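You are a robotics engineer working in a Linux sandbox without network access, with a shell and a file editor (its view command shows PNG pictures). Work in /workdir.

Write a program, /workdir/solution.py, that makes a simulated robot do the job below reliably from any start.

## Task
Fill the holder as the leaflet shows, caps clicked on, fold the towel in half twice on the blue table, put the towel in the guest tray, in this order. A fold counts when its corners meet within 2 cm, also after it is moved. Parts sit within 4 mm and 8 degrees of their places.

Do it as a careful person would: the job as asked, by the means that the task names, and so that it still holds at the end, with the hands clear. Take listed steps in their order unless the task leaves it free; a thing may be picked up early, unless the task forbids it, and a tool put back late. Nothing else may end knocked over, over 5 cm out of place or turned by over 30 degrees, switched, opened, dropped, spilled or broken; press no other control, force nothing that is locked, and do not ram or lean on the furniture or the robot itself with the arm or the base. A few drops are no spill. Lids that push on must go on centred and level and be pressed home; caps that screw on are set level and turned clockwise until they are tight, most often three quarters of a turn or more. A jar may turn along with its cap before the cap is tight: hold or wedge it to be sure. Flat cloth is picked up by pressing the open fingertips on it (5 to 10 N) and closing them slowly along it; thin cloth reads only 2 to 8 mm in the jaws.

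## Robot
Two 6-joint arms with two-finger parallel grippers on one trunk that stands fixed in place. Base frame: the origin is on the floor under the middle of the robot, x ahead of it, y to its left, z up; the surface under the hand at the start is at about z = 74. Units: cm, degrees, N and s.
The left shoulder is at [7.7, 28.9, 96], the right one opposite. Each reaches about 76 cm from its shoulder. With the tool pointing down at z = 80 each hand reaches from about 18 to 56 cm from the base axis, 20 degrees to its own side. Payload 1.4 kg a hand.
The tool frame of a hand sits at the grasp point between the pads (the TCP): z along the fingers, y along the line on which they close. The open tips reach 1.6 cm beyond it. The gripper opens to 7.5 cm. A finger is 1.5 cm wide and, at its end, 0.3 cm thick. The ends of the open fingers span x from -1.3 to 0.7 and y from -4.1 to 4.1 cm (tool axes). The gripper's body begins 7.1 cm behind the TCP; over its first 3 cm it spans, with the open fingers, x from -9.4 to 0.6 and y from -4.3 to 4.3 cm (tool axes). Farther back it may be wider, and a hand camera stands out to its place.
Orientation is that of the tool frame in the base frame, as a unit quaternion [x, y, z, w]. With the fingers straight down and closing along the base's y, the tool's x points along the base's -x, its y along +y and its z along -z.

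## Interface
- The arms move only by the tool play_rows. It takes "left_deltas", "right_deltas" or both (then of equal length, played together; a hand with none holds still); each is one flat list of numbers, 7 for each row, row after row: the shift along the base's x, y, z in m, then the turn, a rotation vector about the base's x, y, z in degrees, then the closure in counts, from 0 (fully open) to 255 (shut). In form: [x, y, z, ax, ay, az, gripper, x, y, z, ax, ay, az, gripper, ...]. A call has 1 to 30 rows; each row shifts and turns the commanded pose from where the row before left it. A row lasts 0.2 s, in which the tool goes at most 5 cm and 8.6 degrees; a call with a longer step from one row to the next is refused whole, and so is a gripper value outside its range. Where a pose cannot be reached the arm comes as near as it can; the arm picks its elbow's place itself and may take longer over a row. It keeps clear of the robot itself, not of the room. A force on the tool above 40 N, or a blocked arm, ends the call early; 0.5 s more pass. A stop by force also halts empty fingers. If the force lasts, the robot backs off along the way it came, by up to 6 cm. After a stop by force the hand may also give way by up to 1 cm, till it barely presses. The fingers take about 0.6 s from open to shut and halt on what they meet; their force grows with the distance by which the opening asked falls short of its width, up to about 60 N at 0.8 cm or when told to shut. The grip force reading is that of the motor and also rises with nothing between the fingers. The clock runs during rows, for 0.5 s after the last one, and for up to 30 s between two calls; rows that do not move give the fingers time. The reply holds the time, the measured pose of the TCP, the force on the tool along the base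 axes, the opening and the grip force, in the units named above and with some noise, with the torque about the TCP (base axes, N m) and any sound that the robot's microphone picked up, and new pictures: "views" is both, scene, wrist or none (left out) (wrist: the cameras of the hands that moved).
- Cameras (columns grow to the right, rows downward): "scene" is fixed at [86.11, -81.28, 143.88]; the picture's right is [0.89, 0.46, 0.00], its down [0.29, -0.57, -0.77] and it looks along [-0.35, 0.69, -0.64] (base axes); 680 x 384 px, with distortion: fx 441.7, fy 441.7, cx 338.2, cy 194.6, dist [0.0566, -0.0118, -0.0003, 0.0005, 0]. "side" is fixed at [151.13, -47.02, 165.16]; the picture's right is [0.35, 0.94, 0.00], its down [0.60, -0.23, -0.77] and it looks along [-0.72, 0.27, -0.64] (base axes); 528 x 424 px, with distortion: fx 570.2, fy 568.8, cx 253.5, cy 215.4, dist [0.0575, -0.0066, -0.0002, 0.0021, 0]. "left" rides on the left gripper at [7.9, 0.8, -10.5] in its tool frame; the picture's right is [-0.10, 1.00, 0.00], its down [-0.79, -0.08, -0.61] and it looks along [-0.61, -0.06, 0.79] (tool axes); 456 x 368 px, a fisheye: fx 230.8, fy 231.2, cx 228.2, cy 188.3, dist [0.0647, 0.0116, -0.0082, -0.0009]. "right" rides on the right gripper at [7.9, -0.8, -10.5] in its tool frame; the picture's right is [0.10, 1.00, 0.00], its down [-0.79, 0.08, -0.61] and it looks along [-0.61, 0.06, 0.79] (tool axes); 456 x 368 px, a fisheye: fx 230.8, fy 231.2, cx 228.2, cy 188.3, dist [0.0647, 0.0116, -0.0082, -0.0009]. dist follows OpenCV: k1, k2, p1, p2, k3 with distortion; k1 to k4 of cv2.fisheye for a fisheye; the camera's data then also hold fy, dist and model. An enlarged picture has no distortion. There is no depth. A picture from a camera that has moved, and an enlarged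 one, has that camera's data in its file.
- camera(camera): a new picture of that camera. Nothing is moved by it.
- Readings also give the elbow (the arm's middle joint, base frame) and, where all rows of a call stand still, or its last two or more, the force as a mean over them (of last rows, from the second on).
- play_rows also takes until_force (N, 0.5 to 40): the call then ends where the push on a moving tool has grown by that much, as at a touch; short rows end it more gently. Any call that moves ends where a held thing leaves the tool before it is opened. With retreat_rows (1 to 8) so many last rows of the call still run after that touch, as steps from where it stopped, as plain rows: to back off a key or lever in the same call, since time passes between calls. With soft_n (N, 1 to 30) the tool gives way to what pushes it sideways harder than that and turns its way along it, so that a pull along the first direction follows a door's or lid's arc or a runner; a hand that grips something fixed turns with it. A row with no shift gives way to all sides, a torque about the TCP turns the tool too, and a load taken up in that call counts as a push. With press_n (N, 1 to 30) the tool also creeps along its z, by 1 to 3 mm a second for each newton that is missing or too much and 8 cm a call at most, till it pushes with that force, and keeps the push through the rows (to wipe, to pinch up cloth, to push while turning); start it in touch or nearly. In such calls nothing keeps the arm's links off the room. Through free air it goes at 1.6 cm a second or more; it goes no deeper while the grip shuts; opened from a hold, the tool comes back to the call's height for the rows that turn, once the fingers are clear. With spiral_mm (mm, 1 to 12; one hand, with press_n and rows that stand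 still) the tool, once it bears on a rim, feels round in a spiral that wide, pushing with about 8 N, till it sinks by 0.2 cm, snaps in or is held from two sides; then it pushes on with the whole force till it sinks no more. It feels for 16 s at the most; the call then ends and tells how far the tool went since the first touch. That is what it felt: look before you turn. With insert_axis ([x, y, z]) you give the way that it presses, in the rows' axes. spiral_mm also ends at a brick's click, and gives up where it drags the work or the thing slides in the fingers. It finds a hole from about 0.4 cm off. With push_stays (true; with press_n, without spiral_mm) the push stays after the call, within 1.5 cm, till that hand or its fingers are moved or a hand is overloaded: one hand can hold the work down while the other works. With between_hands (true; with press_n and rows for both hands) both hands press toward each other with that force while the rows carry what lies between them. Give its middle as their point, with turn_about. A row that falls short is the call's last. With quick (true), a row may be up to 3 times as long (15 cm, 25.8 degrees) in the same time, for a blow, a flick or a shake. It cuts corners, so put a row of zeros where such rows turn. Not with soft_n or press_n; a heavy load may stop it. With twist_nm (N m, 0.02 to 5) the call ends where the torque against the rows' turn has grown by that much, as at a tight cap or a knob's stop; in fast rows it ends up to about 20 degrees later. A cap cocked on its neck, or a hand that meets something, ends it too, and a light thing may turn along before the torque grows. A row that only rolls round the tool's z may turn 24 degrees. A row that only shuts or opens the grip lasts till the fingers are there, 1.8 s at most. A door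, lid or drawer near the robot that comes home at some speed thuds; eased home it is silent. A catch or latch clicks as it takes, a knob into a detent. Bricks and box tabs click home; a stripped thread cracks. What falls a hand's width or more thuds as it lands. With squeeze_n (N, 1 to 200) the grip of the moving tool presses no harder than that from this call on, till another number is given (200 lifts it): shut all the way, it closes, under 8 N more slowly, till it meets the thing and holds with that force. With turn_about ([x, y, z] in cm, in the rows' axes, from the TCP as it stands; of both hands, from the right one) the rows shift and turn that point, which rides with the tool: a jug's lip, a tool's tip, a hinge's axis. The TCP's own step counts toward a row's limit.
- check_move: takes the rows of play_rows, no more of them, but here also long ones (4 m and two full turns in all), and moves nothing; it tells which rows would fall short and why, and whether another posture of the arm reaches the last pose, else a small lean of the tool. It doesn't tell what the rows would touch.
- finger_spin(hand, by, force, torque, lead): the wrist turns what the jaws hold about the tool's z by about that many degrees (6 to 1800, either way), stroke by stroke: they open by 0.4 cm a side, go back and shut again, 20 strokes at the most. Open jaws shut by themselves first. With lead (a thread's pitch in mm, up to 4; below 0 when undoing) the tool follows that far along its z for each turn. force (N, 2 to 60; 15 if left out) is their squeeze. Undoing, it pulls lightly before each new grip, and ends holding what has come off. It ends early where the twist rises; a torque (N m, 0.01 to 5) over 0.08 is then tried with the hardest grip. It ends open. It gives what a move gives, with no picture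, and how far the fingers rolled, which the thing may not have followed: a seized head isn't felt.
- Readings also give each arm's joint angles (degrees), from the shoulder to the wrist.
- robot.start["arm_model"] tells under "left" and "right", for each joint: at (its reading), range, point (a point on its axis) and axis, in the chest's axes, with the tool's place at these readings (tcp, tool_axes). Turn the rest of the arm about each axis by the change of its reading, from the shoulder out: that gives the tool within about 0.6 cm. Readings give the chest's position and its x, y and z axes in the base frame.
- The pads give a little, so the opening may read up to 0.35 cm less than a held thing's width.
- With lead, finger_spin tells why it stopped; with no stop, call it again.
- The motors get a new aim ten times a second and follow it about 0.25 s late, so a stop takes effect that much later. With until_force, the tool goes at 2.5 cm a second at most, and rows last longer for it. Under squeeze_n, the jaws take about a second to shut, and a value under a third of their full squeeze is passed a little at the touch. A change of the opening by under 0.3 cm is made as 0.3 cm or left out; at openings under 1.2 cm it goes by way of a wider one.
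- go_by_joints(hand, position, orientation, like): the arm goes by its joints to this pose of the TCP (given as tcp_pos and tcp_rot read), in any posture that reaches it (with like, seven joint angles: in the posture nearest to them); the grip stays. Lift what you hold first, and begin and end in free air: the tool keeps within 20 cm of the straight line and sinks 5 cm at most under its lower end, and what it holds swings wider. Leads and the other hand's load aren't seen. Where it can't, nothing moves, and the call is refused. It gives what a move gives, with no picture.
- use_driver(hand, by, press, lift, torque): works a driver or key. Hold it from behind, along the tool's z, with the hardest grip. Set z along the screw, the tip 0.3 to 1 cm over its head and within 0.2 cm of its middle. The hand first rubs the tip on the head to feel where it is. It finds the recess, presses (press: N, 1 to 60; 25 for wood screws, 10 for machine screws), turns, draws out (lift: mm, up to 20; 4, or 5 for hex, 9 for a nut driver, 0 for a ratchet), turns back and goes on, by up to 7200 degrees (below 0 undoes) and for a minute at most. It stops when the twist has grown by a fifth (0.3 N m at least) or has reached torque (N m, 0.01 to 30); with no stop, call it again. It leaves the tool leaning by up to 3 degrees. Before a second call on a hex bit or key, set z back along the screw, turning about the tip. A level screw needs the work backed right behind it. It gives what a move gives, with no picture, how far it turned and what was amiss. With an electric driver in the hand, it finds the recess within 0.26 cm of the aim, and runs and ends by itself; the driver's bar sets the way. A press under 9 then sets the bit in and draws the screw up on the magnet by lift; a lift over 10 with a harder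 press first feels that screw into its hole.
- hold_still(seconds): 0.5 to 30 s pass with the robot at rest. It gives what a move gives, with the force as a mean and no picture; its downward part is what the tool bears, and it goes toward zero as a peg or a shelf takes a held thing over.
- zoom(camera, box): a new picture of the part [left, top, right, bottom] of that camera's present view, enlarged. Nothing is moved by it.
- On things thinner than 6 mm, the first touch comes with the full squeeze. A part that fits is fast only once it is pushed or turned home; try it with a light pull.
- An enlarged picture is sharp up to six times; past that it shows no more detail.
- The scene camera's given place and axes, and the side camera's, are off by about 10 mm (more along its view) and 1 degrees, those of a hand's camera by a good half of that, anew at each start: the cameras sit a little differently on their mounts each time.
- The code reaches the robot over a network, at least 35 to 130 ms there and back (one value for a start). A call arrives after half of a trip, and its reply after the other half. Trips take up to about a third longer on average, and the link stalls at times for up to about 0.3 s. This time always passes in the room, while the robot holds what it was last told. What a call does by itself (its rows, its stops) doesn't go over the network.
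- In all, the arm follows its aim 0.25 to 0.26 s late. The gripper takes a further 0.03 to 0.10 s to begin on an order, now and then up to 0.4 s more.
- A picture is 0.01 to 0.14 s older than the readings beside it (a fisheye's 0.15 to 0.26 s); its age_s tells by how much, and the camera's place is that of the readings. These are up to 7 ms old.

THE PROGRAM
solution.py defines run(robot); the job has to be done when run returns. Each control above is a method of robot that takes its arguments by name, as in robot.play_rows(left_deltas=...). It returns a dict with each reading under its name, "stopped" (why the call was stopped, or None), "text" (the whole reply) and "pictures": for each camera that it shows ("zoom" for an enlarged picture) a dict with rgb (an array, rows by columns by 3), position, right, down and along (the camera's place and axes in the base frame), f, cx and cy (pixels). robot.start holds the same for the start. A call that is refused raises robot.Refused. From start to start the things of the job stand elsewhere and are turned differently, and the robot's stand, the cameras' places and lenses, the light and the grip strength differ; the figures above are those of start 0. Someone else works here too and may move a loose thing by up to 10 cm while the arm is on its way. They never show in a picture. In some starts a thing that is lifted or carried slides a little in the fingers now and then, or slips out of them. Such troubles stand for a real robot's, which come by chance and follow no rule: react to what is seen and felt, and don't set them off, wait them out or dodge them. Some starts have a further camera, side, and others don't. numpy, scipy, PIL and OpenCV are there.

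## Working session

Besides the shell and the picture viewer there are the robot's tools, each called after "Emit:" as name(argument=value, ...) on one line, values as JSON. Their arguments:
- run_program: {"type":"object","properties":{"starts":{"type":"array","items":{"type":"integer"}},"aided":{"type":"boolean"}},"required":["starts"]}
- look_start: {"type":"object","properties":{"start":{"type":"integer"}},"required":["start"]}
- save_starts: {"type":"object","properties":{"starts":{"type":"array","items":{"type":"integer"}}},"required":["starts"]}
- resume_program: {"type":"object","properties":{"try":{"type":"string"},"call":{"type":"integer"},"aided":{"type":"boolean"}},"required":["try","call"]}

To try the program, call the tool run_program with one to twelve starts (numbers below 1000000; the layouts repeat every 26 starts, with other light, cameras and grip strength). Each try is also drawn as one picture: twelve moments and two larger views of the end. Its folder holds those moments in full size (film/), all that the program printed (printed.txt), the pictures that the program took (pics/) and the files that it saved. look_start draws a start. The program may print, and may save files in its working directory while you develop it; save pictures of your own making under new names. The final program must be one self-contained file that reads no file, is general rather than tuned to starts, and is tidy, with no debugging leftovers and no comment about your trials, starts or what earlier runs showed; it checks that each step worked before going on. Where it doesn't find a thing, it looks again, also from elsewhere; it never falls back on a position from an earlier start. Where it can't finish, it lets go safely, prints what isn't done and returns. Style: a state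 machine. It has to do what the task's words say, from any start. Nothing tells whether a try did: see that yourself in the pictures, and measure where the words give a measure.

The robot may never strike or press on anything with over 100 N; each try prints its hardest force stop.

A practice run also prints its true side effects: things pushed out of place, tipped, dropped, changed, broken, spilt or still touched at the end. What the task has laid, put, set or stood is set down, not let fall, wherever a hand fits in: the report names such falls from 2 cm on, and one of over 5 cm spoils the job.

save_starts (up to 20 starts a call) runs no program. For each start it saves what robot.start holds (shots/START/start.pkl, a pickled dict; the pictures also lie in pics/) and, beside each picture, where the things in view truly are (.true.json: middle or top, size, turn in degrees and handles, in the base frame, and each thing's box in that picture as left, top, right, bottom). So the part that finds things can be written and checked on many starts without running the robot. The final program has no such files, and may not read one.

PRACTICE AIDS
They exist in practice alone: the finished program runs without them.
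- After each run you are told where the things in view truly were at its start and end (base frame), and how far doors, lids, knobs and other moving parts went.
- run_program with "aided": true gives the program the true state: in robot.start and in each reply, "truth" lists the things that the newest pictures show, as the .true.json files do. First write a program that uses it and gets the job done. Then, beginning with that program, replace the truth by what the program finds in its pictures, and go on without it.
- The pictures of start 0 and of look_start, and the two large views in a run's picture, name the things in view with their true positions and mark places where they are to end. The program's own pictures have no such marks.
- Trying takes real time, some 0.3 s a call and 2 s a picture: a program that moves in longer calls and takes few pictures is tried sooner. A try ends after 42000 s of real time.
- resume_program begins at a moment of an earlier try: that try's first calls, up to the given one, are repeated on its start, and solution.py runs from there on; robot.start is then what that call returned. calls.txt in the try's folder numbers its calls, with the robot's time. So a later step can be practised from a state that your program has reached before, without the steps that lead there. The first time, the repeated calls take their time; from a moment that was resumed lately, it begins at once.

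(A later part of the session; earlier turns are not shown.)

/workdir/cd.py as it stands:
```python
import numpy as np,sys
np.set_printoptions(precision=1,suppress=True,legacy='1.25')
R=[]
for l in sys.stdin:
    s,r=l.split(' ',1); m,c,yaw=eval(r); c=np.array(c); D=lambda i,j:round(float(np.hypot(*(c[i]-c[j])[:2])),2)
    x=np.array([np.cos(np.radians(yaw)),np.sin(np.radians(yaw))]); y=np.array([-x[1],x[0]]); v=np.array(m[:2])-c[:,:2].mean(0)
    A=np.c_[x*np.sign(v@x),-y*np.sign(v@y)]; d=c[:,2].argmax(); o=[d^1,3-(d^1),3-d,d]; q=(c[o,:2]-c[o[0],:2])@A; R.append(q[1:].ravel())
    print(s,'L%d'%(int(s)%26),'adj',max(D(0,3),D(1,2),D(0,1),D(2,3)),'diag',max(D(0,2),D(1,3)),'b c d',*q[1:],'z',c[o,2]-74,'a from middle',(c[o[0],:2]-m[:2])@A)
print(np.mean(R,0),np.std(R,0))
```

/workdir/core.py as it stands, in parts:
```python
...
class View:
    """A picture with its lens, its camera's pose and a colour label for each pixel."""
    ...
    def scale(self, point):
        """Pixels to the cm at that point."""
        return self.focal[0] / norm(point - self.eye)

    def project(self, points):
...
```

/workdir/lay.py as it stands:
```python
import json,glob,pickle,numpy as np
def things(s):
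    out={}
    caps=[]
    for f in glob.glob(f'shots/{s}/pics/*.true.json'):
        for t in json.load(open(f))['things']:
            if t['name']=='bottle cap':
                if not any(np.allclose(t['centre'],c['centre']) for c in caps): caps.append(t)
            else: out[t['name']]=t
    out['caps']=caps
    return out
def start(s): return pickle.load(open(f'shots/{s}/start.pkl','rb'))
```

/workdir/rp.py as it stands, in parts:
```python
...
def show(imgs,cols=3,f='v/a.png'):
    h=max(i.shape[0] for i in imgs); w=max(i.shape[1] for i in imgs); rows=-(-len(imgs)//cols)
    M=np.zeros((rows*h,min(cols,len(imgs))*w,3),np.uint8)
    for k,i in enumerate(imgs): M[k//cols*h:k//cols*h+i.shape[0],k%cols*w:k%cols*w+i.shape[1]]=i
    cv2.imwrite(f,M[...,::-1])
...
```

Emit:
run_program(starts=[432,433,434,435,436,437,438,439,440,441,442,443])

```text
start 432: the program ran to its end; ended at 729 s after 416 calls; force stops 0; side effects: none; picture: runs/148_start432/film.png
truly, at the start (base frame, cm): mini shampoo bottle middle [36.3, -7.2, 77.6], turned 46.0 degrees; mini hair oil bottle middle [21.5, 8.5, 77.6], turned 44.0 degrees; mini body wash bottle middle [27.3, 11.8, 77.6], turned -112.0 degrees; mini lotion bottle middle [49.8, 18.4, 77.6], turned -54.0 degrees; talc shaker middle [50.9, 29.9, 77.3], turned 132.0 degrees; bottle cap middle [42.7, 35.5, 74.8], turned 35.0 degrees; bottle cap middle [31.3, 40.8, 74.8], turned 17.0 degrees; bottle cap middle [30.2, 0.8, 74.8], turned -6.0 degrees; bottle cap middle [50.4, 7.9, 74.8], turned -76.0 degrees; towel middle [57.3, -15.8, 76.4], its own corners [[51.0, -8.3, 74.3], [56.1, -20.8, 74.3], [56.6, -24.3, 78.3], [57.0, -3.5, 74.5]], 23% lying open; blue table top [64.3, 4.9, 74.0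], turned -45.0 degrees; tray top [76.8, -30.0, 74.5], turned -45.0 degrees; bottle holder middle [63.3, 3.9, 75.2], turned -45.0 degrees
truly, at the end (base frame, cm): mini shampoo bottle middle [55.2, 11.8, 78.4], turned 78.0 degrees; mini hair oil bottle middle [59.3, 7.9, 78.4], turned 151.0 degrees; mini body wash bottle middle [63.1, 3.9, 78.4], turned -37.0 degrees; mini lotion bottle middle [67.1, 0.0, 78.4], turned -78.0 degrees; talc shaker middle [71.3, -4.0, 78.1], turned 97.0 degrees; bottle cap middle [67.1, 0.0, 81.9], turned 0.0 degrees; bottle cap middle [59.3, 7.9, 81.9], turned -45.0 degrees; bottle cap middle [63.1, 3.9, 81.9], turned 19.0 degrees; bottle cap middle [55.2, 11.8, 81.9], turned -129.0 degrees; towel middle [73.4, -30.9, 76.1], its own corners [[63.4, -33.2, 75.1], [63.1, -33.0, 77.7], [62.8, -33.6, 77.0], [62.6, -33.7, 75.9]], 25% lying open; blue table top [64.3, 4.9, 74.0], turned -45.0 degrees; tray top [76.8, -30.0, 74.5], turned -45.0 degrees
Done: the holder is filled and the folded towel lies in the tray.

start 433: the program ran to its end; ended at 756 s after 440 calls; force stops 0; side effects: none; picture: runs/148_start433/film.png
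truly, at the start (base frame, cm): mini shampoo bottle middle [45.6, 26.2, 77.6], turned 104.0 degrees; mini hair oil bottle middle [33.6, 12.4, 77.6], turned 99.0 degrees; mini body wash bottle middle [39.8, 14.4, 77.6], turned 143.0 degrees; mini lotion bottle middle [29.6, 17.2, 77.6], turned 110.0 degrees; talc shaker middle [31.3, -4.7, 77.3], turned -177.0 degrees; bottle cap middle [44.2, 32.6, 74.8], turned -167.0 degrees; bottle cap middle [28.1, 2.0, 74.8], turned -37.0 degrees; bottle cap middle [22.1, 14.7, 74.8], turned -79.0 degrees; bottle cap middle [33.8, 32.1, 74.8], turned -70.0 degrees; towel middle [45.2, -6.6, 76.3], its own corners [[36.7, -0.6, 74.3], [45.4, -11.9, 74.3], [47.1, -16.8, 75.6], [41.1, 5.1, 74.3]], 23% lying open; blue table top [57.3, 12.0, 74.0], turned -45.0 degrees; tray top [72.6, -26.6, 74.5], turned -19.0 degrees; bottle holder middle [56.2, 11.0, 75.2], turned -45.0 degrees; leaflet middle [65.1, 33.0, 87.3], turned -51.0 degrees
truly, at the end (base frame, cm): mini shampoo bottle middle [48.2, 18.8, 78.4], turned 95.0 degrees; mini hair oil bottle middle [52.2, 14.8, 78.4], turned 114.0 degrees; mini body wash bottle middle [56.2, 11.1, 78.4], turned 179.0 degrees; mini lotion bottle middle [60.1, 7.0, 78.4], turned 146.0 degrees; talc shaker middle [64.2, 3.1, 78.1], turned -148.0 degrees; bottle cap middle [60.1, 7.0, 81.9], turned 167.0 degrees; bottle cap middle [52.2, 14.8, 81.9], turned -19.0 degrees; bottle cap middle [48.2, 18.8, 81.9], turned -51.0 degrees; bottle cap middle [56.2, 11.1, 81.9], turned -94.0 degrees; towel middle [72.4, -25.8, 75.9], its own corners [[64.6, -33.5, 74.8], [64.3, -33.3, 76.3], [64.9, -34.5, 76.1], [64.7, -34.5, 75.0]], 26% lying open; blue table top [57.3, 12.0, 74.0], turned -45.0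 degrees; tray top [72.6, -26.6, 74.5], turned -19.0 degrees
Setback in pick: the left arm stopped: stopped in row 6 (left hand): the held thing left the tool; the commanded pose is now the measured one.
Setback in pick: the body wash is not as it was seen before.
Setback in put: the left arm stopped: stopped in row 9 (left hand): the held thing left the tool; the commanded pose is now the measured one.
Done: the holder is filled and the folded towel lies in the tray.

start 434: the program ran to its end; ended at 607 s after 372 calls; force stops 0; side effects: none; picture: runs/148_start434/film.png
truly, at the start (base frame, cm): mini shampoo bottle middle [40.0, 35.9, 77.6], turned -53.0 degrees; mini hair oil bottle middle [18.2, 33.6, 77.6], turned 150.0 degrees; mini body wash bottle middle [32.5, 33.8, 77.6], turned -35.0 degrees; mini lotion bottle middle [32.7, 43.8, 77.6], turned 28.0 degrees; talc shaker middle [23.7, 18.9, 77.3], turned 108.0 degrees; bottle cap middle [54.5, 48.9, 74.8], turned -144.0 degrees; bottle cap middle [35.9, 27.9, 74.8], turned -83.0 degrees; bottle cap middle [43.9, 27.7, 74.8], turned 75.0 degrees; bottle cap middle [29.4, 20.6, 74.8], turned -170.0 degrees; towel middle [34.2, -0.6, 76.3], its own corners [[34.0, 9.2, 74.3], [30.2, -4.1, 74.3], [30.7, -13.4, 77.0], [42.0, 9.0, 74.3]], 22% lying open; blue table top [49.0, 8.0, 74.0], turned -90.0 degrees; tray top [36.7, -27.9, 74.5], turned -117.0 degrees; guest tray middle [36.7, -27.9, 75.4], turned -117.0 degrees; bottle holder middle [47.5, 8.0, 75.2], turned -90.0 degrees; leaflet middle [68.3, 17.6, 87.3], turned -81.0 degrees
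truly, at the end (base frame, cm): mini shampoo bottle middle [47.6, 19.1, 78.4], turned -77.0 degrees; mini hair oil bottle middle [47.6, 13.7, 78.4], turned -121.0 degrees; mini body wash bottle middle [47.6, 7.9, 78.4], turned -114.0 degrees; mini lotion bottle middle [47.6, 2.4, 78.4], turned -62.0 degrees; talc shaker middle [47.6, -3.3, 78.1], turned 55.0 degrees; bottle cap middle [47.6, 19.1, 81.9], turned -179.0 degrees; bottle cap middle [47.6, 2.4, 81.9], turned -112.0 degrees; bottle cap middle [47.6, 7.9, 81.9], turned 51.0 degrees; bottle cap middle [47.6, 13.7, 81.9], turned -155.0 degrees; towel middle [39.3, -29.6, 75.7], its own corners [[43.6, -39.6, 76.9], [44.3, -39.8, 74.8], [44.8, -39.7, 75.8], [44.9, -39.6, 76.7]], 27% lying open; tray top [36.7, -27.9, 74.5], turned -117.0 degrees; guest tray middle [36.7, -27.9, 75.4], turned -117.0 degrees
Done: the holder is filled and the folded towel lies in the tray.

start 435: the program ran to its end; ended at 954 s after 532 calls; force stops 0; side effects: none; picture: runs/148_start435/film.png
truly, at the start (base frame, cm): mini shampoo bottle middle [38.2, 21.0, 77.6], turned 176.0 degrees; mini hair oil bottle middle [31.6, 27.9, 77.6], turned 53.0 degrees; mini body wash bottle middle [38.9, 13.9, 77.6], turned 165.0 degrees; mini lotion bottle middle [45.4, 1.2, 77.6], turned 135.0 degrees; talc shaker middle [25.4, 0.7, 77.3], turned -65.0 degrees; bottle cap middle [44.8, 38.9, 74.8], turned -68.0 degrees; bottle cap middle [53.7, 31.5, 74.8], turned -56.0 degrees; bottle cap middle [39.9, 4.5, 74.8], turned -173.0 degrees; bottle cap middle [48.1, 17.1, 74.8], turned 27.0 degrees; towel middle [36.4, -15.7, 76.4], its own corners [[36.6, -6.3, 74.3], [31.8, -19.5, 74.3], [31.2,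 -15.8, 79.2], [45.1, -7.5, 74.3]], 21% lying open; blue table top [54.0, -7.0, 74.0], turned -90.0 degrees; tray top [39.1, -34.6, 74.5], turned -94.0 degrees; bottle holder middle [52.5, -7.0, 75.2], turned -90.0 degrees; guest tray middle [39.1, -34.6, 75.4], turned -94.0 degrees; leaflet middle [73.7, -8.8, 87.3], turned -94.0 degrees
truly, at the end (base frame, cm): mini shampoo bottle middle [52.5, 4.3, 78.4], turned 148.0 degrees; mini hair oil bottle middle [52.6, -1.3, 78.4], turned 41.0 degrees; mini body wash bottle middle [52.4, -6.9, 78.4], turned -178.0 degrees; mini lotion bottle middle [52.4, -12.7, 78.4], turned 177.0 degrees; talc shaker middle [52.6, -18.2, 78.1], turned -109.0 degrees; bottle cap middle [52.5, 4.3, 81.9], turned -109.0 degrees; bottle cap middle [52.6, -1.3, 81.9], turned -92.0 degrees; bottle cap middle [52.4, -12.7, 81.9], turned 162.0 degrees; bottle cap middle [52.4, -6.9, 81.9], turned 6.0 degrees; towel middle [38.6, -33.7, 75.6], its own corners [[30.0, -27.1, 76.8], [30.1, -26.2, 74.8], [29.3, -26.5, 75.2], [29.2, -27.0, 75.8]], 26% lying open; blue table top [54.0, -7.0, 74.0], turned -90.0 degrees; tray top [39.1, -34.6, 74.5], turned -94.0 degrees; guest tray middle [39.1, -34.6, 75.4], turned -94.0 degrees
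Done: the holder is filled and the folded towel lies in the tray.

start 436: the program ran to its end; ended at 822 s after 435 calls; force stops 0; side effects: none; picture: runs/148_start436/film.png
truly, at the start (base frame, cm): mini shampoo bottle middle [59.1, 41.6, 77.6], turned 65.0 degrees; mini hair oil bottle middle [55.9, 30.5, 77.6], turned 135.0 degrees; mini body wash bottle middle [59.1, 17.7, 77.6], turned 123.0 degrees; mini lotion bottle middle [32.5, 9.7, 77.6], turned -116.0 degrees; talc shaker middle [50.0, 22.9, 77.3], turned -6.0 degrees; bottle cap middle [40.1, 33.2, 74.8], turned 152.0 degrees; bottle cap middle [48.7, 10.3, 74.8], turned -142.0 degrees; bottle cap middle [39.1, 13.4, 74.8], turned -148.0 degrees; bottle cap middle [45.5, 39.3, 74.8], turned 54.0 degrees; towel middle [34.4, -8.2, 76.4], its own corners [[36.9, 1.5, 74.3], [29.3, -9.7, 74.3], [27.1, -12.3, 78.8], [44.4, -0.4, 74.5]], 23% lying open; blue table top [59.0, -2.0, 74.0], turned -90.0 degrees; tray top [56.3, -43.2, 74.5], turned -105.0 degrees; bottle holder middle [57.5, -2.0, 75.2], turned -90.0 degrees
truly, at the end (base frame, cm): mini shampoo bottle middle [57.4, 9.2, 78.4], turned 15.0 degrees; mini hair oil bottle middle [57.5, 3.6, 78.4], turned 93.0 degrees; mini body wash bottle middle [57.4, -1.9, 78.4], turned 105.0 degrees; mini lotion bottle middle [57.5, -7.6, 78.4], turned -114.0 degrees; talc shaker middle [57.4, -13.3, 78.1], turned -37.0 degrees; bottle cap middle [57.4, 9.2, 81.9], turned 125.0 degrees; bottle cap middle [57.4, -1.9, 81.9], turned -148.0 degrees; bottle cap middle [57.5, -7.6, 81.9], turned -176.0 degrees; bottle cap middle [57.5, 3.6, 81.9], turned 13.0 degrees; towel middle [56.2, -42.4, 75.7], its own corners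 [[47.6, -34.7, 74.8], [48.6, -35.2, 77.1], [47.5, -35.0, 76.0], [47.6, -34.3, 75.4]], 26% lying open; blue table top [59.0, -2.0, 74.0], turned -90.0 degrees; tray top [56.3, -43.2, 74.5], turned -105.0 degrees
Done: the holder is filled and the folded towel lies in the tray.

start 437: the program ran to its end; ended at 659 s after 384 calls; force stops 0; side effects: none; picture: runs/148_start437/film.png
truly, at the start (base frame, cm): mini shampoo bottle middle [65.0, 15.1, 77.6], turned 95.0 degrees; mini hair oil bottle middle [32.2, 14.4, 77.6], turned 63.0 degrees; mini body wash bottle middle [47.0, 11.3, 77.6], turned -71.0 degrees; mini lotion bottle middle [45.2, 27.6, 77.6], turned -152.0 degrees; talc shaker middle [35.9, 34.2, 77.3], turned 153.0 degrees; bottle cap middle [52.1, 12.8, 74.8], turned -72.0 degrees; bottle cap middle [64.8, 20.1, 74.8], turned 69.0 degrees; bottle cap middle [37.7, 18.8, 74.8], turned -171.0 degrees; bottle cap middle [25.1, 27.8, 74.8], turned 61.0 degrees; towel middle [32.5, -11.8, 76.3], its own corners [[35.4, -2.6, 74.3], [27.5, -13.0, 74.3], [22.8, -17.2, 77.1], [41.8, -3.4, 74.3]], 23% lying open; blue table top [54.0, -7.0, 74.0], turned -90.0 degrees; tray top [43.6, -44.2, 74.5], turned -92.0 degrees; bottle holder middle [52.5, -7.0, 75.2], turned -90.0 degrees; leaflet middle [71.4, -13.1, 87.3], turned -95.0 degrees; guest tray middle [43.6, -44.2, 75.4], turned -92.0 degrees
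truly, at the end (base frame, cm): mini shampoo bottle middle [52.5, 4.2, 78.4], turned 79.0 degrees; mini hair oil bottle middle [52.4, -1.3, 78.4], turned 49.0 degrees; mini body wash bottle middle [52.4, -7.0, 78.4], turned -71.0 degrees; mini lotion bottle middle [52.5, -12.7, 78.4], turned 168.0 degrees; talc shaker middle [52.5, -18.3, 78.1], turned 127.0 degrees; bottle cap middle [52.4, -6.9, 81.9], turned -89.0 degrees; bottle cap middle [52.4, -1.3, 81.9], turned 44.0 degrees; bottle cap middle [52.5, -12.7, 81.9], turned 154.0 degrees; bottle cap middle [52.5, 4.2, 81.9], turned 100.0 degrees; towel middle [42.1, -42.8, 75.7], its own corners [[32.5, -36.4, 74.8], [33.0, -36.9, 76.6], [32.2, -37.2, 76.0], [31.9, -36.7, 75.2]], 25% lying open; blue table top [54.0, -7.0, 74.0], turned -90.0 degrees; tray top [43.6, -44.2, 74.5], turned -92.0 degrees; guest tray middle [43.6, -44.2, 75.4], turned -92.0 degrees
Setback in pick: the left arm stopped: stopped in row 6 (left hand): the held thing left the tool; the commanded pose is now the measured one.
Done: the holder is filled and the folded towel lies in the tray.

start 438: the program ran to its end; ended at 627 s after 357 calls; force stops 0; side effects: none; picture: runs/148_start438/film.png
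truly, at the start (base frame, cm): mini shampoo bottle middle [42.3, 26.1, 77.6], turned 59.0 degrees; mini hair oil bottle middle [43.4, 36.0, 77.6], turned 115.0 degrees; mini body wash bottle middle [31.2, 13.5, 77.6], turned -23.0 degrees; mini lotion bottle middle [35.2, 33.9, 77.6], turned 50.0 degrees; talc shaker middle [37.2, 17.1, 77.3], turned 14.0 degrees; bottle cap middle [22.3, 21.0, 74.8], turned -13.0 degrees; bottle cap middle [21.9, 36.5, 74.8], turned 140.0 degrees; bottle cap middle [20.2, 8.8, 74.8], turned 11.0 degrees; bottle cap middle [21.3, -0.1, 74.8], turned 116.0 degrees; towel middle [33.7, -10.0, 76.6], its own corners [[34.3, -0.1, 74.3], [28.2, -11.3, 74.3], [25.1, -14.6, 78.3], [42.1, -1.0, 74.3]], 23% lying open; blue table top [49.0, -2.0, 74.0], turned -90.0 degrees; tray top [44.0, -30.3, 74.5], turned -91.0 degrees; bottle holder middle [47.5, -2.0, 75.2], turned -90.0 degrees; leaflet middle [64.8, 5.8, 87.3], turned -93.0 degrees; guest tray middle [44.0, -30.3, 75.4], turned -91.0 degrees
truly, at the end (base frame, cm): mini shampoo bottle middle [47.6, 9.3, 78.4], turned -21.0 degrees; mini hair oil bottle middle [47.6, 3.5, 78.4], turned 43.0 degrees; mini body wash bottle middle [47.6, -2.0, 78.4], turned -18.0 degrees; mini lotion bottle middle [47.4, -7.5, 78.4], turned 0.0 degrees; talc shaker middle [47.4, -13.3, 78.1], turned -21.0 degrees; bottle cap middle [47.4, -7.5, 81.9], turned 35.0 degrees; bottle cap middle [47.6, -2.0, 81.9], turned -175.0 degrees; bottle cap middle [47.6, 3.5, 81.9], turned 125.0 degrees; bottle cap middle [16.0, 8.3, 74.8], turned 118.0 degrees; towel middle [31.3, 19.2, 76.2], its own corners [[31.0, 22.3, 76.4], [31.2, 19.2, 74.3], [36.7, 23.6, 74.3], [37.6, 6.3, 74.5]], 25% lying open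; blue table top [49.0, -2.0, 74.0], turned -90.0 degrees; tray top [44.0, -30.3, 74.5], turned -91.0 degrees; guest tray middle [44.0, -30.3, 75.4], turned -91.0 degrees
Setback in pick: the cap is not as it was seen before.
Not done: the shampoo has no cap on.
Not done: the towel does not lie neatly folded in the tray.

start 439: the program ran to its end; ended at 683 s after 393 calls; force stops 0; side effects: none; picture: runs/148_start439/film.png
truly, at the start (base frame, cm): mini shampoo bottle middle [32.4, 32.9, 77.6], turned 179.0 degrees; mini hair oil bottle middle [39.1, 36.2, 77.6], turned -83.0 degrees; mini body wash bottle middle [55.9, 29.1, 77.6], turned 79.0 degrees; mini lotion bottle middle [30.3, 14.0, 77.6], turned -5.0 degrees; talc shaker middle [49.4, 47.9, 77.3], turned -7.0 degrees; bottle cap middle [29.4, 45.1, 74.8], turned 132.0 degrees; bottle cap middle [61.4, 44.2, 74.8], turned -119.0 degrees; bottle cap middle [39.0, 21.9, 74.8], turned -24.0 degrees; bottle cap middle [48.2, 29.0, 74.8], turned 142.0 degrees; towel middle [36.0, 3.6, 76.3], its own corners [[34.3, 12.8, 74.3], [32.3, -0.4, 74.3], [30.6, -5.0, 76.2], [40.2, 15.9, 74.3]], 23% lying open; blue table top [59.0, 8.0, 74.0], turned -90.0 degrees; tray top [54.6, -32.6, 74.5], turned -109.0 degrees; bottle holder middle [57.5, 8.0, 75.2], turned -90.0 degrees
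truly, at the end (base frame, cm): mini shampoo bottle middle [57.4, 19.2, 78.4], turned 115.0 degrees; mini hair oil bottle middle [57.4, 13.7, 78.4], turned -143.0 degrees; mini body wash bottle middle [57.4, 8.1, 78.4], turned 26.0 degrees; mini lotion bottle middle [57.5, 2.5, 78.4], turned 16.0 degrees; talc shaker middle [57.5, -3.3, 78.1], turned -63.0 degrees; bottle cap middle [57.4, 19.2, 81.9], turned 71.0 degrees; bottle cap middle [57.4, 8.1, 81.9], turned -157.0 degrees; bottle cap middle [57.4, 13.7, 81.9], turned -28.0 degrees; bottle cap middle [57.5, 2.5, 81.9], turned 115.0 degrees; towel middle [54.4, -32.3, 75.7], its own corners [[47.7, -23.4, 74.8], [47.4, -23.8, 76.7], [46.9, -23.9, 76.1], [46.6, -23.4, 75.1]], 26% lying open; blue table top [59.0, 8.0, 74.0], turned -90.0 degrees; tray top [54.6, -32.6, 74.5], turned -109.0 degrees
Done: the holder is filled and the folded towel lies in the tray.

start 440: the program ran to its end; ended at 792 s after 446 calls; force stops 0; side effects: none; picture: runs/148_start440/film.png
truly, at the start (base frame, cm): mini shampoo bottle middle [36.0, 27.1, 77.6], turned -161.0 degrees; mini hair oil bottle middle [55.2, 32.0, 77.6], turned 50.0 degrees; mini body wash bottle middle [47.2, 36.0, 77.6], turned -162.0 degrees; mini lotion bottle middle [24.9, 16.7, 77.6], turned 35.0 degrees; talc shaker middle [39.7, 17.7, 77.3], turned 35.0 degrees; bottle cap middle [28.6, 31.1, 74.8], turned 89.0 degrees; bottle cap middle [39.4, 36.9, 74.8], turned 35.0 degrees; bottle cap middle [33.8, 20.6, 74.8], turned -89.0 degrees; towel middle [34.3, 1.2, 76.4], its own corners [[33.6, 10.9, 74.3], [30.6, -2.7, 74.3], [28.6, -3.2, 76.9], [39.6, 12.1, 74.8]], 23% lying open; blue table top [49.0,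 -2.0, 74.0], turned -90.0 degrees; tray top [35.8, -34.6, 74.5], turned -117.0 degrees; bottle holder middle [47.5, -2.0, 75.2], turned -90.0 degrees; guest tray middle [35.8, -34.6, 75.4], turned -117.0 degrees; leaflet middle [70.6, -12.7, 87.3], turned -86.0 degrees
truly, at the end (base frame, cm): mini shampoo bottle middle [47.5, 9.1, 78.4], turned 117.0 degrees; mini hair oil bottle middle [47.6, 3.7, 78.4], turned -15.0 degrees; mini body wash bottle middle [47.4, -1.9, 78.4], turned 121.0 degrees; mini lotion bottle middle [47.6, -7.6, 78.4], turned 10.0 degrees; talc shaker middle [47.6, -13.2, 78.1], turned 2.0 degrees; bottle cap middle [47.6, 3.7, 81.9], turned 99.0 degrees; bottle cap middle [47.6, -7.6, 81.9], turned -20.0 degrees; bottle cap middle [47.5, 9.1, 81.9], turned 33.0 degrees; bottle cap middle [47.4, -1.9, 81.9], turned -109.0 degrees; towel middle [35.2, -34.4, 75.6], its own corners [[30.8, -24.6, 76.6], [30.0, -24.5, 74.8], [29.7, -24.4, 75.3], [29.5, -24.0, 75.9]], 27% lying open; blue table top [49.0, -2.0, 74.0], turned -90.0 degrees; tray top [35.8, -34.6, 74.5], turned -117.0 degrees; guest tray middle [35.8, -34.6, 75.4], turned -117.0 degrees
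Done: the holder is filled and the folded towel lies in the tray.

start 441: the program ran to its end; ended at 708 s after 406 calls; force stops 0; side effects: none; picture: runs/148_start441/film.png
truly, at the start (base frame, cm): mini shampoo bottle middle [36.2, 20.1, 77.6], turned -33.0 degrees; mini hair oil bottle middle [47.7, 26.7, 77.6], turned 57.0 degrees; mini body wash bottle middle [26.4, 25.2, 77.6], turned -150.0 degrees; mini lotion bottle middle [28.4, 15.7, 77.6], turned -70.0 degrees; talc shaker middle [55.0, 20.3, 77.3], turned 86.0 degrees; bottle cap middle [37.8, 8.1, 74.8], turned 9.0 degrees; bottle cap middle [49.0, 12.7, 74.8], turned 6.0 degrees; bottle cap middle [65.1, 29.2, 74.8], turned 54.0 degrees; bottle cap middle [33.8, 14.3, 74.8], turned -67.0 degrees; towel middle [38.0, -12.3, 76.1], its own corners [[39.5, -3.6, 74.3], [33.2, -15.1, 74.3], [31.3, -15.2, 76.8], [48.3, -4.8, 74.5]], 24% lying open; blue table top [54.0, -7.0, 74.0], turned -90.0 degrees; tray top [43.2, -39.3, 74.5], turned -121.0 degrees; bottle holder middle [52.5, -7.0, 75.2], turned -90.0 degrees; guest tray middle [43.2, -39.3, 75.4], turned -121.0 degrees
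truly, at the end (base frame, cm): mini shampoo bottle middle [52.5, 4.3, 78.4], turned -59.0 degrees; mini hair oil bottle middle [52.5, -1.3, 78.4], turned 13.0 degrees; mini body wash bottle middle [52.4, -7.0, 78.4], turned -115.0 degrees; mini lotion bottle middle [52.4, -12.7, 78.4], turned -68.0 degrees; talc shaker middle [52.6, -18.3, 78.1], turned 37.0 degrees; bottle cap middle [52.4, -12.7, 81.9], turned -20.0 degrees; bottle cap middle [52.5, -1.3, 81.9], turned -6.0 degrees; bottle cap middle [52.5, 4.3, 81.9], turned 25.0 degrees; bottle cap middle [52.4, -7.0, 81.9], turned -99.0 degrees; towel middle [43.1, -38.6, 75.7], its own corners [[38.1, -28.2, 74.8], [38.6, -29.0, 76.8], [38.1, -28.4, 76.1], [37.0, -28.5, 75.1]], 26% lying open; blue table top [54.0, -7.0, 74.0], turned -90.0 degrees; tray top [43.2, -39.3, 74.5], turned -121.0 degrees; guest tray middle [43.2, -39.3, 75.4], turned -121.0 degrees
Done: the holder is filled and the folded towel lies in the tray.

start 442: the program ran to its end; ended at 852 s after 451 calls; force stops 0; side effects: none; picture: runs/148_start442/film.png
truly, at the start (base frame, cm): mini shampoo bottle middle [22.2, 4.5, 77.6], turned -44.0 degrees; mini hair oil bottle middle [37.7, 16.0, 77.6], turned 0.0 degrees; mini body wash bottle middle [39.8, 27.1, 77.6], turned 13.0 degrees; mini lotion bottle middle [32.6, -6.4, 77.6], turned -63.0 degrees; talc shaker middle [45.0, 12.4, 77.3], turned -27.0 degrees; bottle cap middle [21.5, 10.8, 74.8], turned -145.0 degrees; bottle cap middle [32.0, 6.0, 74.8], turned -31.0 degrees; bottle cap middle [32.2, 20.5, 74.8], turned -26.0 degrees; bottle cap middle [46.5, 3.4, 74.8], turned 89.0 degrees; towel middle [53.1, -16.4, 76.1], its own corners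 [[44.6, -13.7, 74.3], [55.3, -21.4, 74.3], [56.1, -24.1, 77.1], [46.2, -5.3, 74.3]], 24% lying open; blue table top [64.3, 4.9, 74.0], turned -45.0 degrees; tray top [75.0, -30.8, 74.5], turned -31.0 degrees; bottle holder middle [63.3, 3.9, 75.2], turned -45.0 degrees
truly, at the end (base frame, cm): mini shampoo bottle middle [55.4, 11.8, 78.4], turned 95.0 degrees; mini hair oil bottle middle [59.3, 7.9, 78.4], turned 2.0 degrees; mini body wash bottle middle [63.5, 3.9, 78.4], turned -7.0 degrees; mini lotion bottle middle [67.4, 0.0, 78.4], turned 30.0 degrees; talc shaker middle [71.2, -4.0, 78.1], turned -67.0 degrees; bottle cap middle [55.4, 11.8, 81.9], turned -4.0 degrees; bottle cap middle [67.4, 0.0, 81.9], turned -59.0 degrees; bottle cap middle [59.3, 7.9, 81.9], turned -14.0 degrees; bottle cap middle [63.5, 3.9, 81.9], turned 98.0 degrees; towel middle [73.5, -30.7, 75.9], its own corners [[64.3, -37.2, 74.8], [64.5, -36.7, 76.6], [64.4, -37.7, 76.3], [64.2, -37.8, 75.3]], 26% lying open; blue table top [64.3, 4.9, 74.0], turned -45.0 degrees; tray top [75.0, -30.8, 74.5], turned -31.0 degrees
Setback in pick: the right arm stopped: stopped in row 6 (right hand): the held thing left the tool; the commanded pose is now the measured one.
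Done: the holder is filled and the folded towel lies in the tray.

start 443: the program ran to its end; ended at 1124 s after 599 calls; force stops 1, the hardest at 40 N; side effects: none; picture: runs/148_start443/film.png
truly, at the start (base frame, cm): mini shampoo bottle middle [39.1, 24.1, 77.6], turned 162.0 degrees; mini hair oil bottle middle [45.8, 20.2, 77.6], turned -49.0 degrees; mini body wash bottle middle [63.1, 29.2, 77.6], turned 98.0 degrees; mini lotion bottle middle [47.6, 12.4, 77.6], turned -126.0 degrees; talc shaker middle [62.0, 17.8, 77.3], turned 94.0 degrees; bottle cap middle [56.7, 24.6, 74.8], turned -175.0 degrees; bottle cap middle [47.8, 29.6, 74.8], turned -65.0 degrees; bottle cap middle [49.8, 39.3, 74.8], turned -116.0 degrees; bottle cap middle [41.1, 12.0, 74.8], turned -56.0 degrees; towel middle [38.3, -7.9, 76.2], its own corners [[33.3, 1.0, 74.3], [35.7, -12.7, 74.3], [36.0, -19.7, 76.2], [40.3, 4.4, 74.3]], 25% lying open; blue table top [59.0, -2.0, 74.0], turned -90.0 degrees; tray top [43.5, -34.5, 74.5], turned -79.0 degrees; guest tray middle [43.5, -34.5, 75.4], turned -79.0 degrees; bottle holder middle [57.5, -2.0, 75.2], turned -90.0 degrees
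truly, at the end (base frame, cm): mini shampoo bottle middle [57.4, 9.3, 78.4], turned 120.0 degrees; mini hair oil bottle middle [57.5, 3.7, 78.4], turned -78.0 degrees; mini body wash bottle middle [57.4, -1.8, 78.4], turned 67.0 degrees; mini lotion bottle middle [57.5, -7.5, 78.4], turned 176.0 degrees; talc shaker middle [57.6, -13.2, 78.1], turned 79.0 degrees; bottle cap middle [57.4, -1.8, 81.9], turned 160.0 degrees; bottle cap middle [57.5, 3.7, 81.9], turned -92.0 degrees; bottle cap middle [57.4, 9.3, 81.9], turned -150.0 degrees; bottle cap middle [57.5, -7.5, 81.9], turned -83.0 degrees; towel middle [42.7, -34.6, 75.7], its own corners [[31.6, -30.6, 75.0], [31.7, -31.3, 75.7], [32.7, -30.5, 77.0], [32.5, -30.1, 74.8]], 26% lying open; blue table top [59.0, -2.0, 74.0], turned -90.0 degrees; tray top [43.5, -34.5, 74.5], turned -79.0 degrees; guest tray middle [43.5, -34.5, 75.4], turned -79.0 degrees
Setback in shake_out: the towel has slipped from the fingers.
Setback in spread_out: the towel has been moved.
Setback in spread_out: the towel has been moved.
Done: the holder is filled and the folded towel lies in the tray.
```

```bash
cd /workdir; cat > ends148.txt <<'E'
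432 [73.4,-30.9,76.1],[[63.4,-33.2,75.1],[63.1,-33.0,77.7],[62.8,-33.6,77.0],[62.6,-33.7,75.9]],-45
433 [72.4,-25.8,75.9],[[64.6,-33.5,74.8],[64.3,-33.3,76.3],[64.9,-34.5,76.1],[64.7,-34.5,75.0]],-19
434 [39.3,-29.6,75.7],[[43.6,-39.6,76.9],[44.3,-39.8,74.8],[44.8,-39.7,75.8],[44.9,-39.6,76.7]],-117
435 [38.6,-33.7,75.6],[[30.0,-27.1,76.8],[30.1,-26.2,74.8],[29.3,-26.5,75.2],[29.2,-27.0,75.8]],-94
436 [56.2,-42.4,75.7],[[47.6,-34.7,74.8],[48.6,-35.2,77.1],[47.5,-35.0,76.0],[47.6,-34.3,75.4]],-105
437 [42.1,-42.8,75.7],[[32.5,-36.4,74.8],[33.0,-36.9,76.6],[32.2,-37.2,76.0],[31.9,-36.7,75.2]],-92
439 [54.4,-32.3,75.7],[[47.7,-23.4,74.8],[47.4,-23.8,76.7],[46.9,-23.9,76.1],[46.6,-23.4,75.1]],-109
440 [35.2,-34.4,75.6],[[30.8,-24.6,76.6],[30.0,-24.5,74.8],[29.7,-24.4,75.3],[29.5,-24.0,75.9]],-117
441 [43.1,-38.6,75.7],[[38.1,-28.2,74.8],[38.6,-29.0,76.8],[38.1,-28.4,76.1],[37.0,-28.5,75.1]],-121
442 [73.5,-30.7,75.9],[[64.3,-37.2,74.8],[64.5,-36.7,76.6],[64.4,-37.7,76.3],[64.2,-37.8,75.3]],-31
443 [42.7,-34.6,75.7],[[31.6,-30.6,75.0],[31.7,-31.3,75.7],[32.7,-30.5,77.0],[32.5,-30.1,74.8]],-79
E
python cd.py < ends148.txt; ls runs/148_start438; ls runs/148_start438/pics | wc -l;  ls runs/148_start438/pics | grep png | tr '\n' ' ' | cut -c1-1500; cmp solution.py solution_148.py
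```

```text
432 L16 adj 0.94 diag 0.86 b c d [-0.2  0.9] [-0.1  0.7] [-0.4  0.1] z [1.1 1.9 3.  3.7] a from middle [-5.4  8.7]
433 L17 adj 1.34 diag 1.26 b c d [0.4 0.9] [0.6 0.8] [-0.3 -0.1] z [0.8 1.  2.1 2.3] a from middle [-4.9  9.8]
434 L18 adj 1.3 diag 1.2 b c d [0.3 0.4] [0.5 0.4] [-0.1 -0.7] z [0.8 1.8 2.7 2.9] a from middle [-6.8  9.1]
435 L19 adj 0.91 diag 1.2 b c d [0.4 0.8] [0.9 0.8] [0.9 0. ] z [0.8 1.2 1.8 2.8] a from middle [-6.9  9. ]
436 L20 adj 1.12 diag 1.35 b c d [-0.4  0.1] [0.3 0. ] [ 0.2 -1.1] z [0.8 1.4 2.  3.1] a from middle [-5.2 10.3]
437 L21 adj 0.85 diag 1.12 b c d [0.3 0.6] [0.8 0.3] [ 0.5 -0.5] z [0.8 1.2 2.  2.6] a from middle [-6.1  9.8]
439 L23 adj 1.1 diag 0.94 b c d [0.4 1. ] [0.7 0.6] [0.5 0.2] z [0.8 1.1 2.1 2.7] a from middle [-6.2  9.2]
440 L24 adj 1.43 diag 1.12 b c d [0.  0.3] [-0.2  0.7] [-0.3 -0.8] z [0.8 1.3 1.9 2.6] a from middle [-6.5  9.1]
441 L25 adj 1.14 diag 1.68 b c d [0.8 0.8] [ 0.2 -0.1] [ 0.4 -0.8] z [0.8 1.1 2.1 2.8] a from middle [-6.3  9.6]
442 L0 adj 1.0 diag 1.14 b c d [0.2 0.6] [0.3 0.4] [-0.1 -0.5] z [0.8 1.3 2.3 2.6] a from middle [-4.5 10.3]
443 L1 adj 1.28 diag 1.44 b c d [0.3 1. ] [1. 1.] [ 0.4 -0.1] z [0.8 1.  1.7 3. ] a from middle [-6.4  9.2]
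[ 0.2  0.7  0.5  0.5  0.2 -0.4] [0.3 0.3 0.4 0.3 0.4 0.4]
calls.txt
film
film.png
pics
printed.txt
solution.py
270
000_left.png 000_right.png 000_scene.png 000_side.png 001_side.png 002_scene.png 003_left.png 004_right.png 008_right.png 010_right.png 013_right.png 015_right.png 018_right.png 020_right.png 024_left.png 027_left.png 029_left.png 032_left.png 034_left.png 037_left.png 043_right.png 045_right.png 048_right.png 051_right.png 054_right.png 056_right.png 064_right.png 070_left.png 072_left.png 075_left.png 077_left.png 081_left.png 083_left.png 086_left.png 094_left.png 101_right.png 103_right.png 105_right.png 109_right.png 111_right.png 113_right.png 121_right.png 127_left.png 129_left.png 131_left.png 134_left.png 137_left.png 139_left.png 148_left.png 150_left.png 152_left.png 155_left.png 158_left.png 160_left.png 162_left.png 170_left.png 175_right.png 177_right.png 182_left.png 184_left.png 186_left.png 190_left.png 192_left.png 194_left.png 204_left.png 206_left.png 208_left.png 211_left.png 214_left.png 216_left.png 218_left.png 229_left.png 231_left.png 233_left.png 236_left.png 239_left.png 241_left.png 243_left.png 255_left.png 260_right.png 262_right.png 265_left.png 267_left.png 271_right.png 274_left.png 278_right.png 280_right.png 282_right.png 286_left.png 289_left.png 291_left.png 293_left.png 296_right.png 298_right.png 302_left.png 313_left.png 315_left.png 316_side.png 317_scene.png 320_right.png 323_left.png 327_right.png 330_left.png 332_left.png 335_right.png 337_right.png 341_left.png 343_left.png 345_left.png 349_right.png 351_right.png 354_right.png 35
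```

View /workdir/runs/148_start438/film.png

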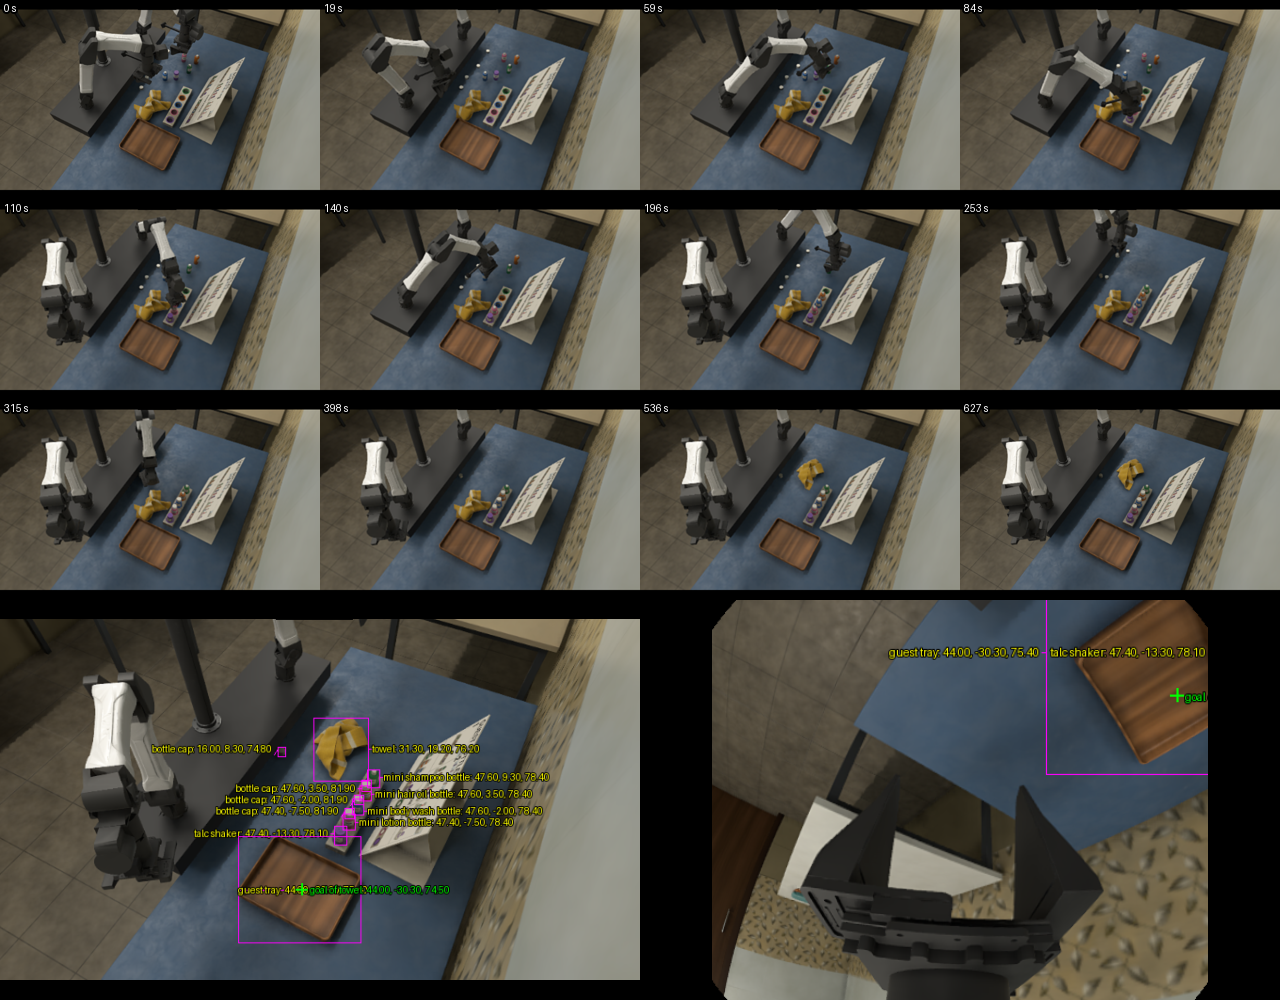

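```bash
cd /workdir; cat > crop2.py <<'E'
import sys,json,glob
from rp import *
run=sys.argv[1]; p=np.array(sys.argv[2:5],float); a,b=map(int,sys.argv[5:7]); imgs=[]
for f in sorted(glob.glob(f'runs/{run}/pics/*.png')):
    n=int(os.path.basename(f)[:3])
    if not a<=n<=b: continue
    d=json.load(open(f[:-3]+'json')); d['rgb']=cv2.imread(f)[...,::-1].copy(); v=View(d); px=v.project(p)
    if not np.isfinite(px).all() or (px<0).any() or (px>v.size).any(): continue
    s=int(max(24,9*v.scale(p))); im=cv2.getRectSubPix(d['rgb'],(2*s,2*s),tuple(map(float,px))); im=cv2.resize(im,(160,160),interpolation=cv2.INTER_CUBIC)
    cv2.putText(im,os.path.basename(f)[:6],(2,12),0,.45,(255,255,0),1); imgs.append(im)
show(imgs,10); print(len(imgs))
E
python crop2.py 148_start438 16 8.3 74.8 0 400
```

```text
46
```

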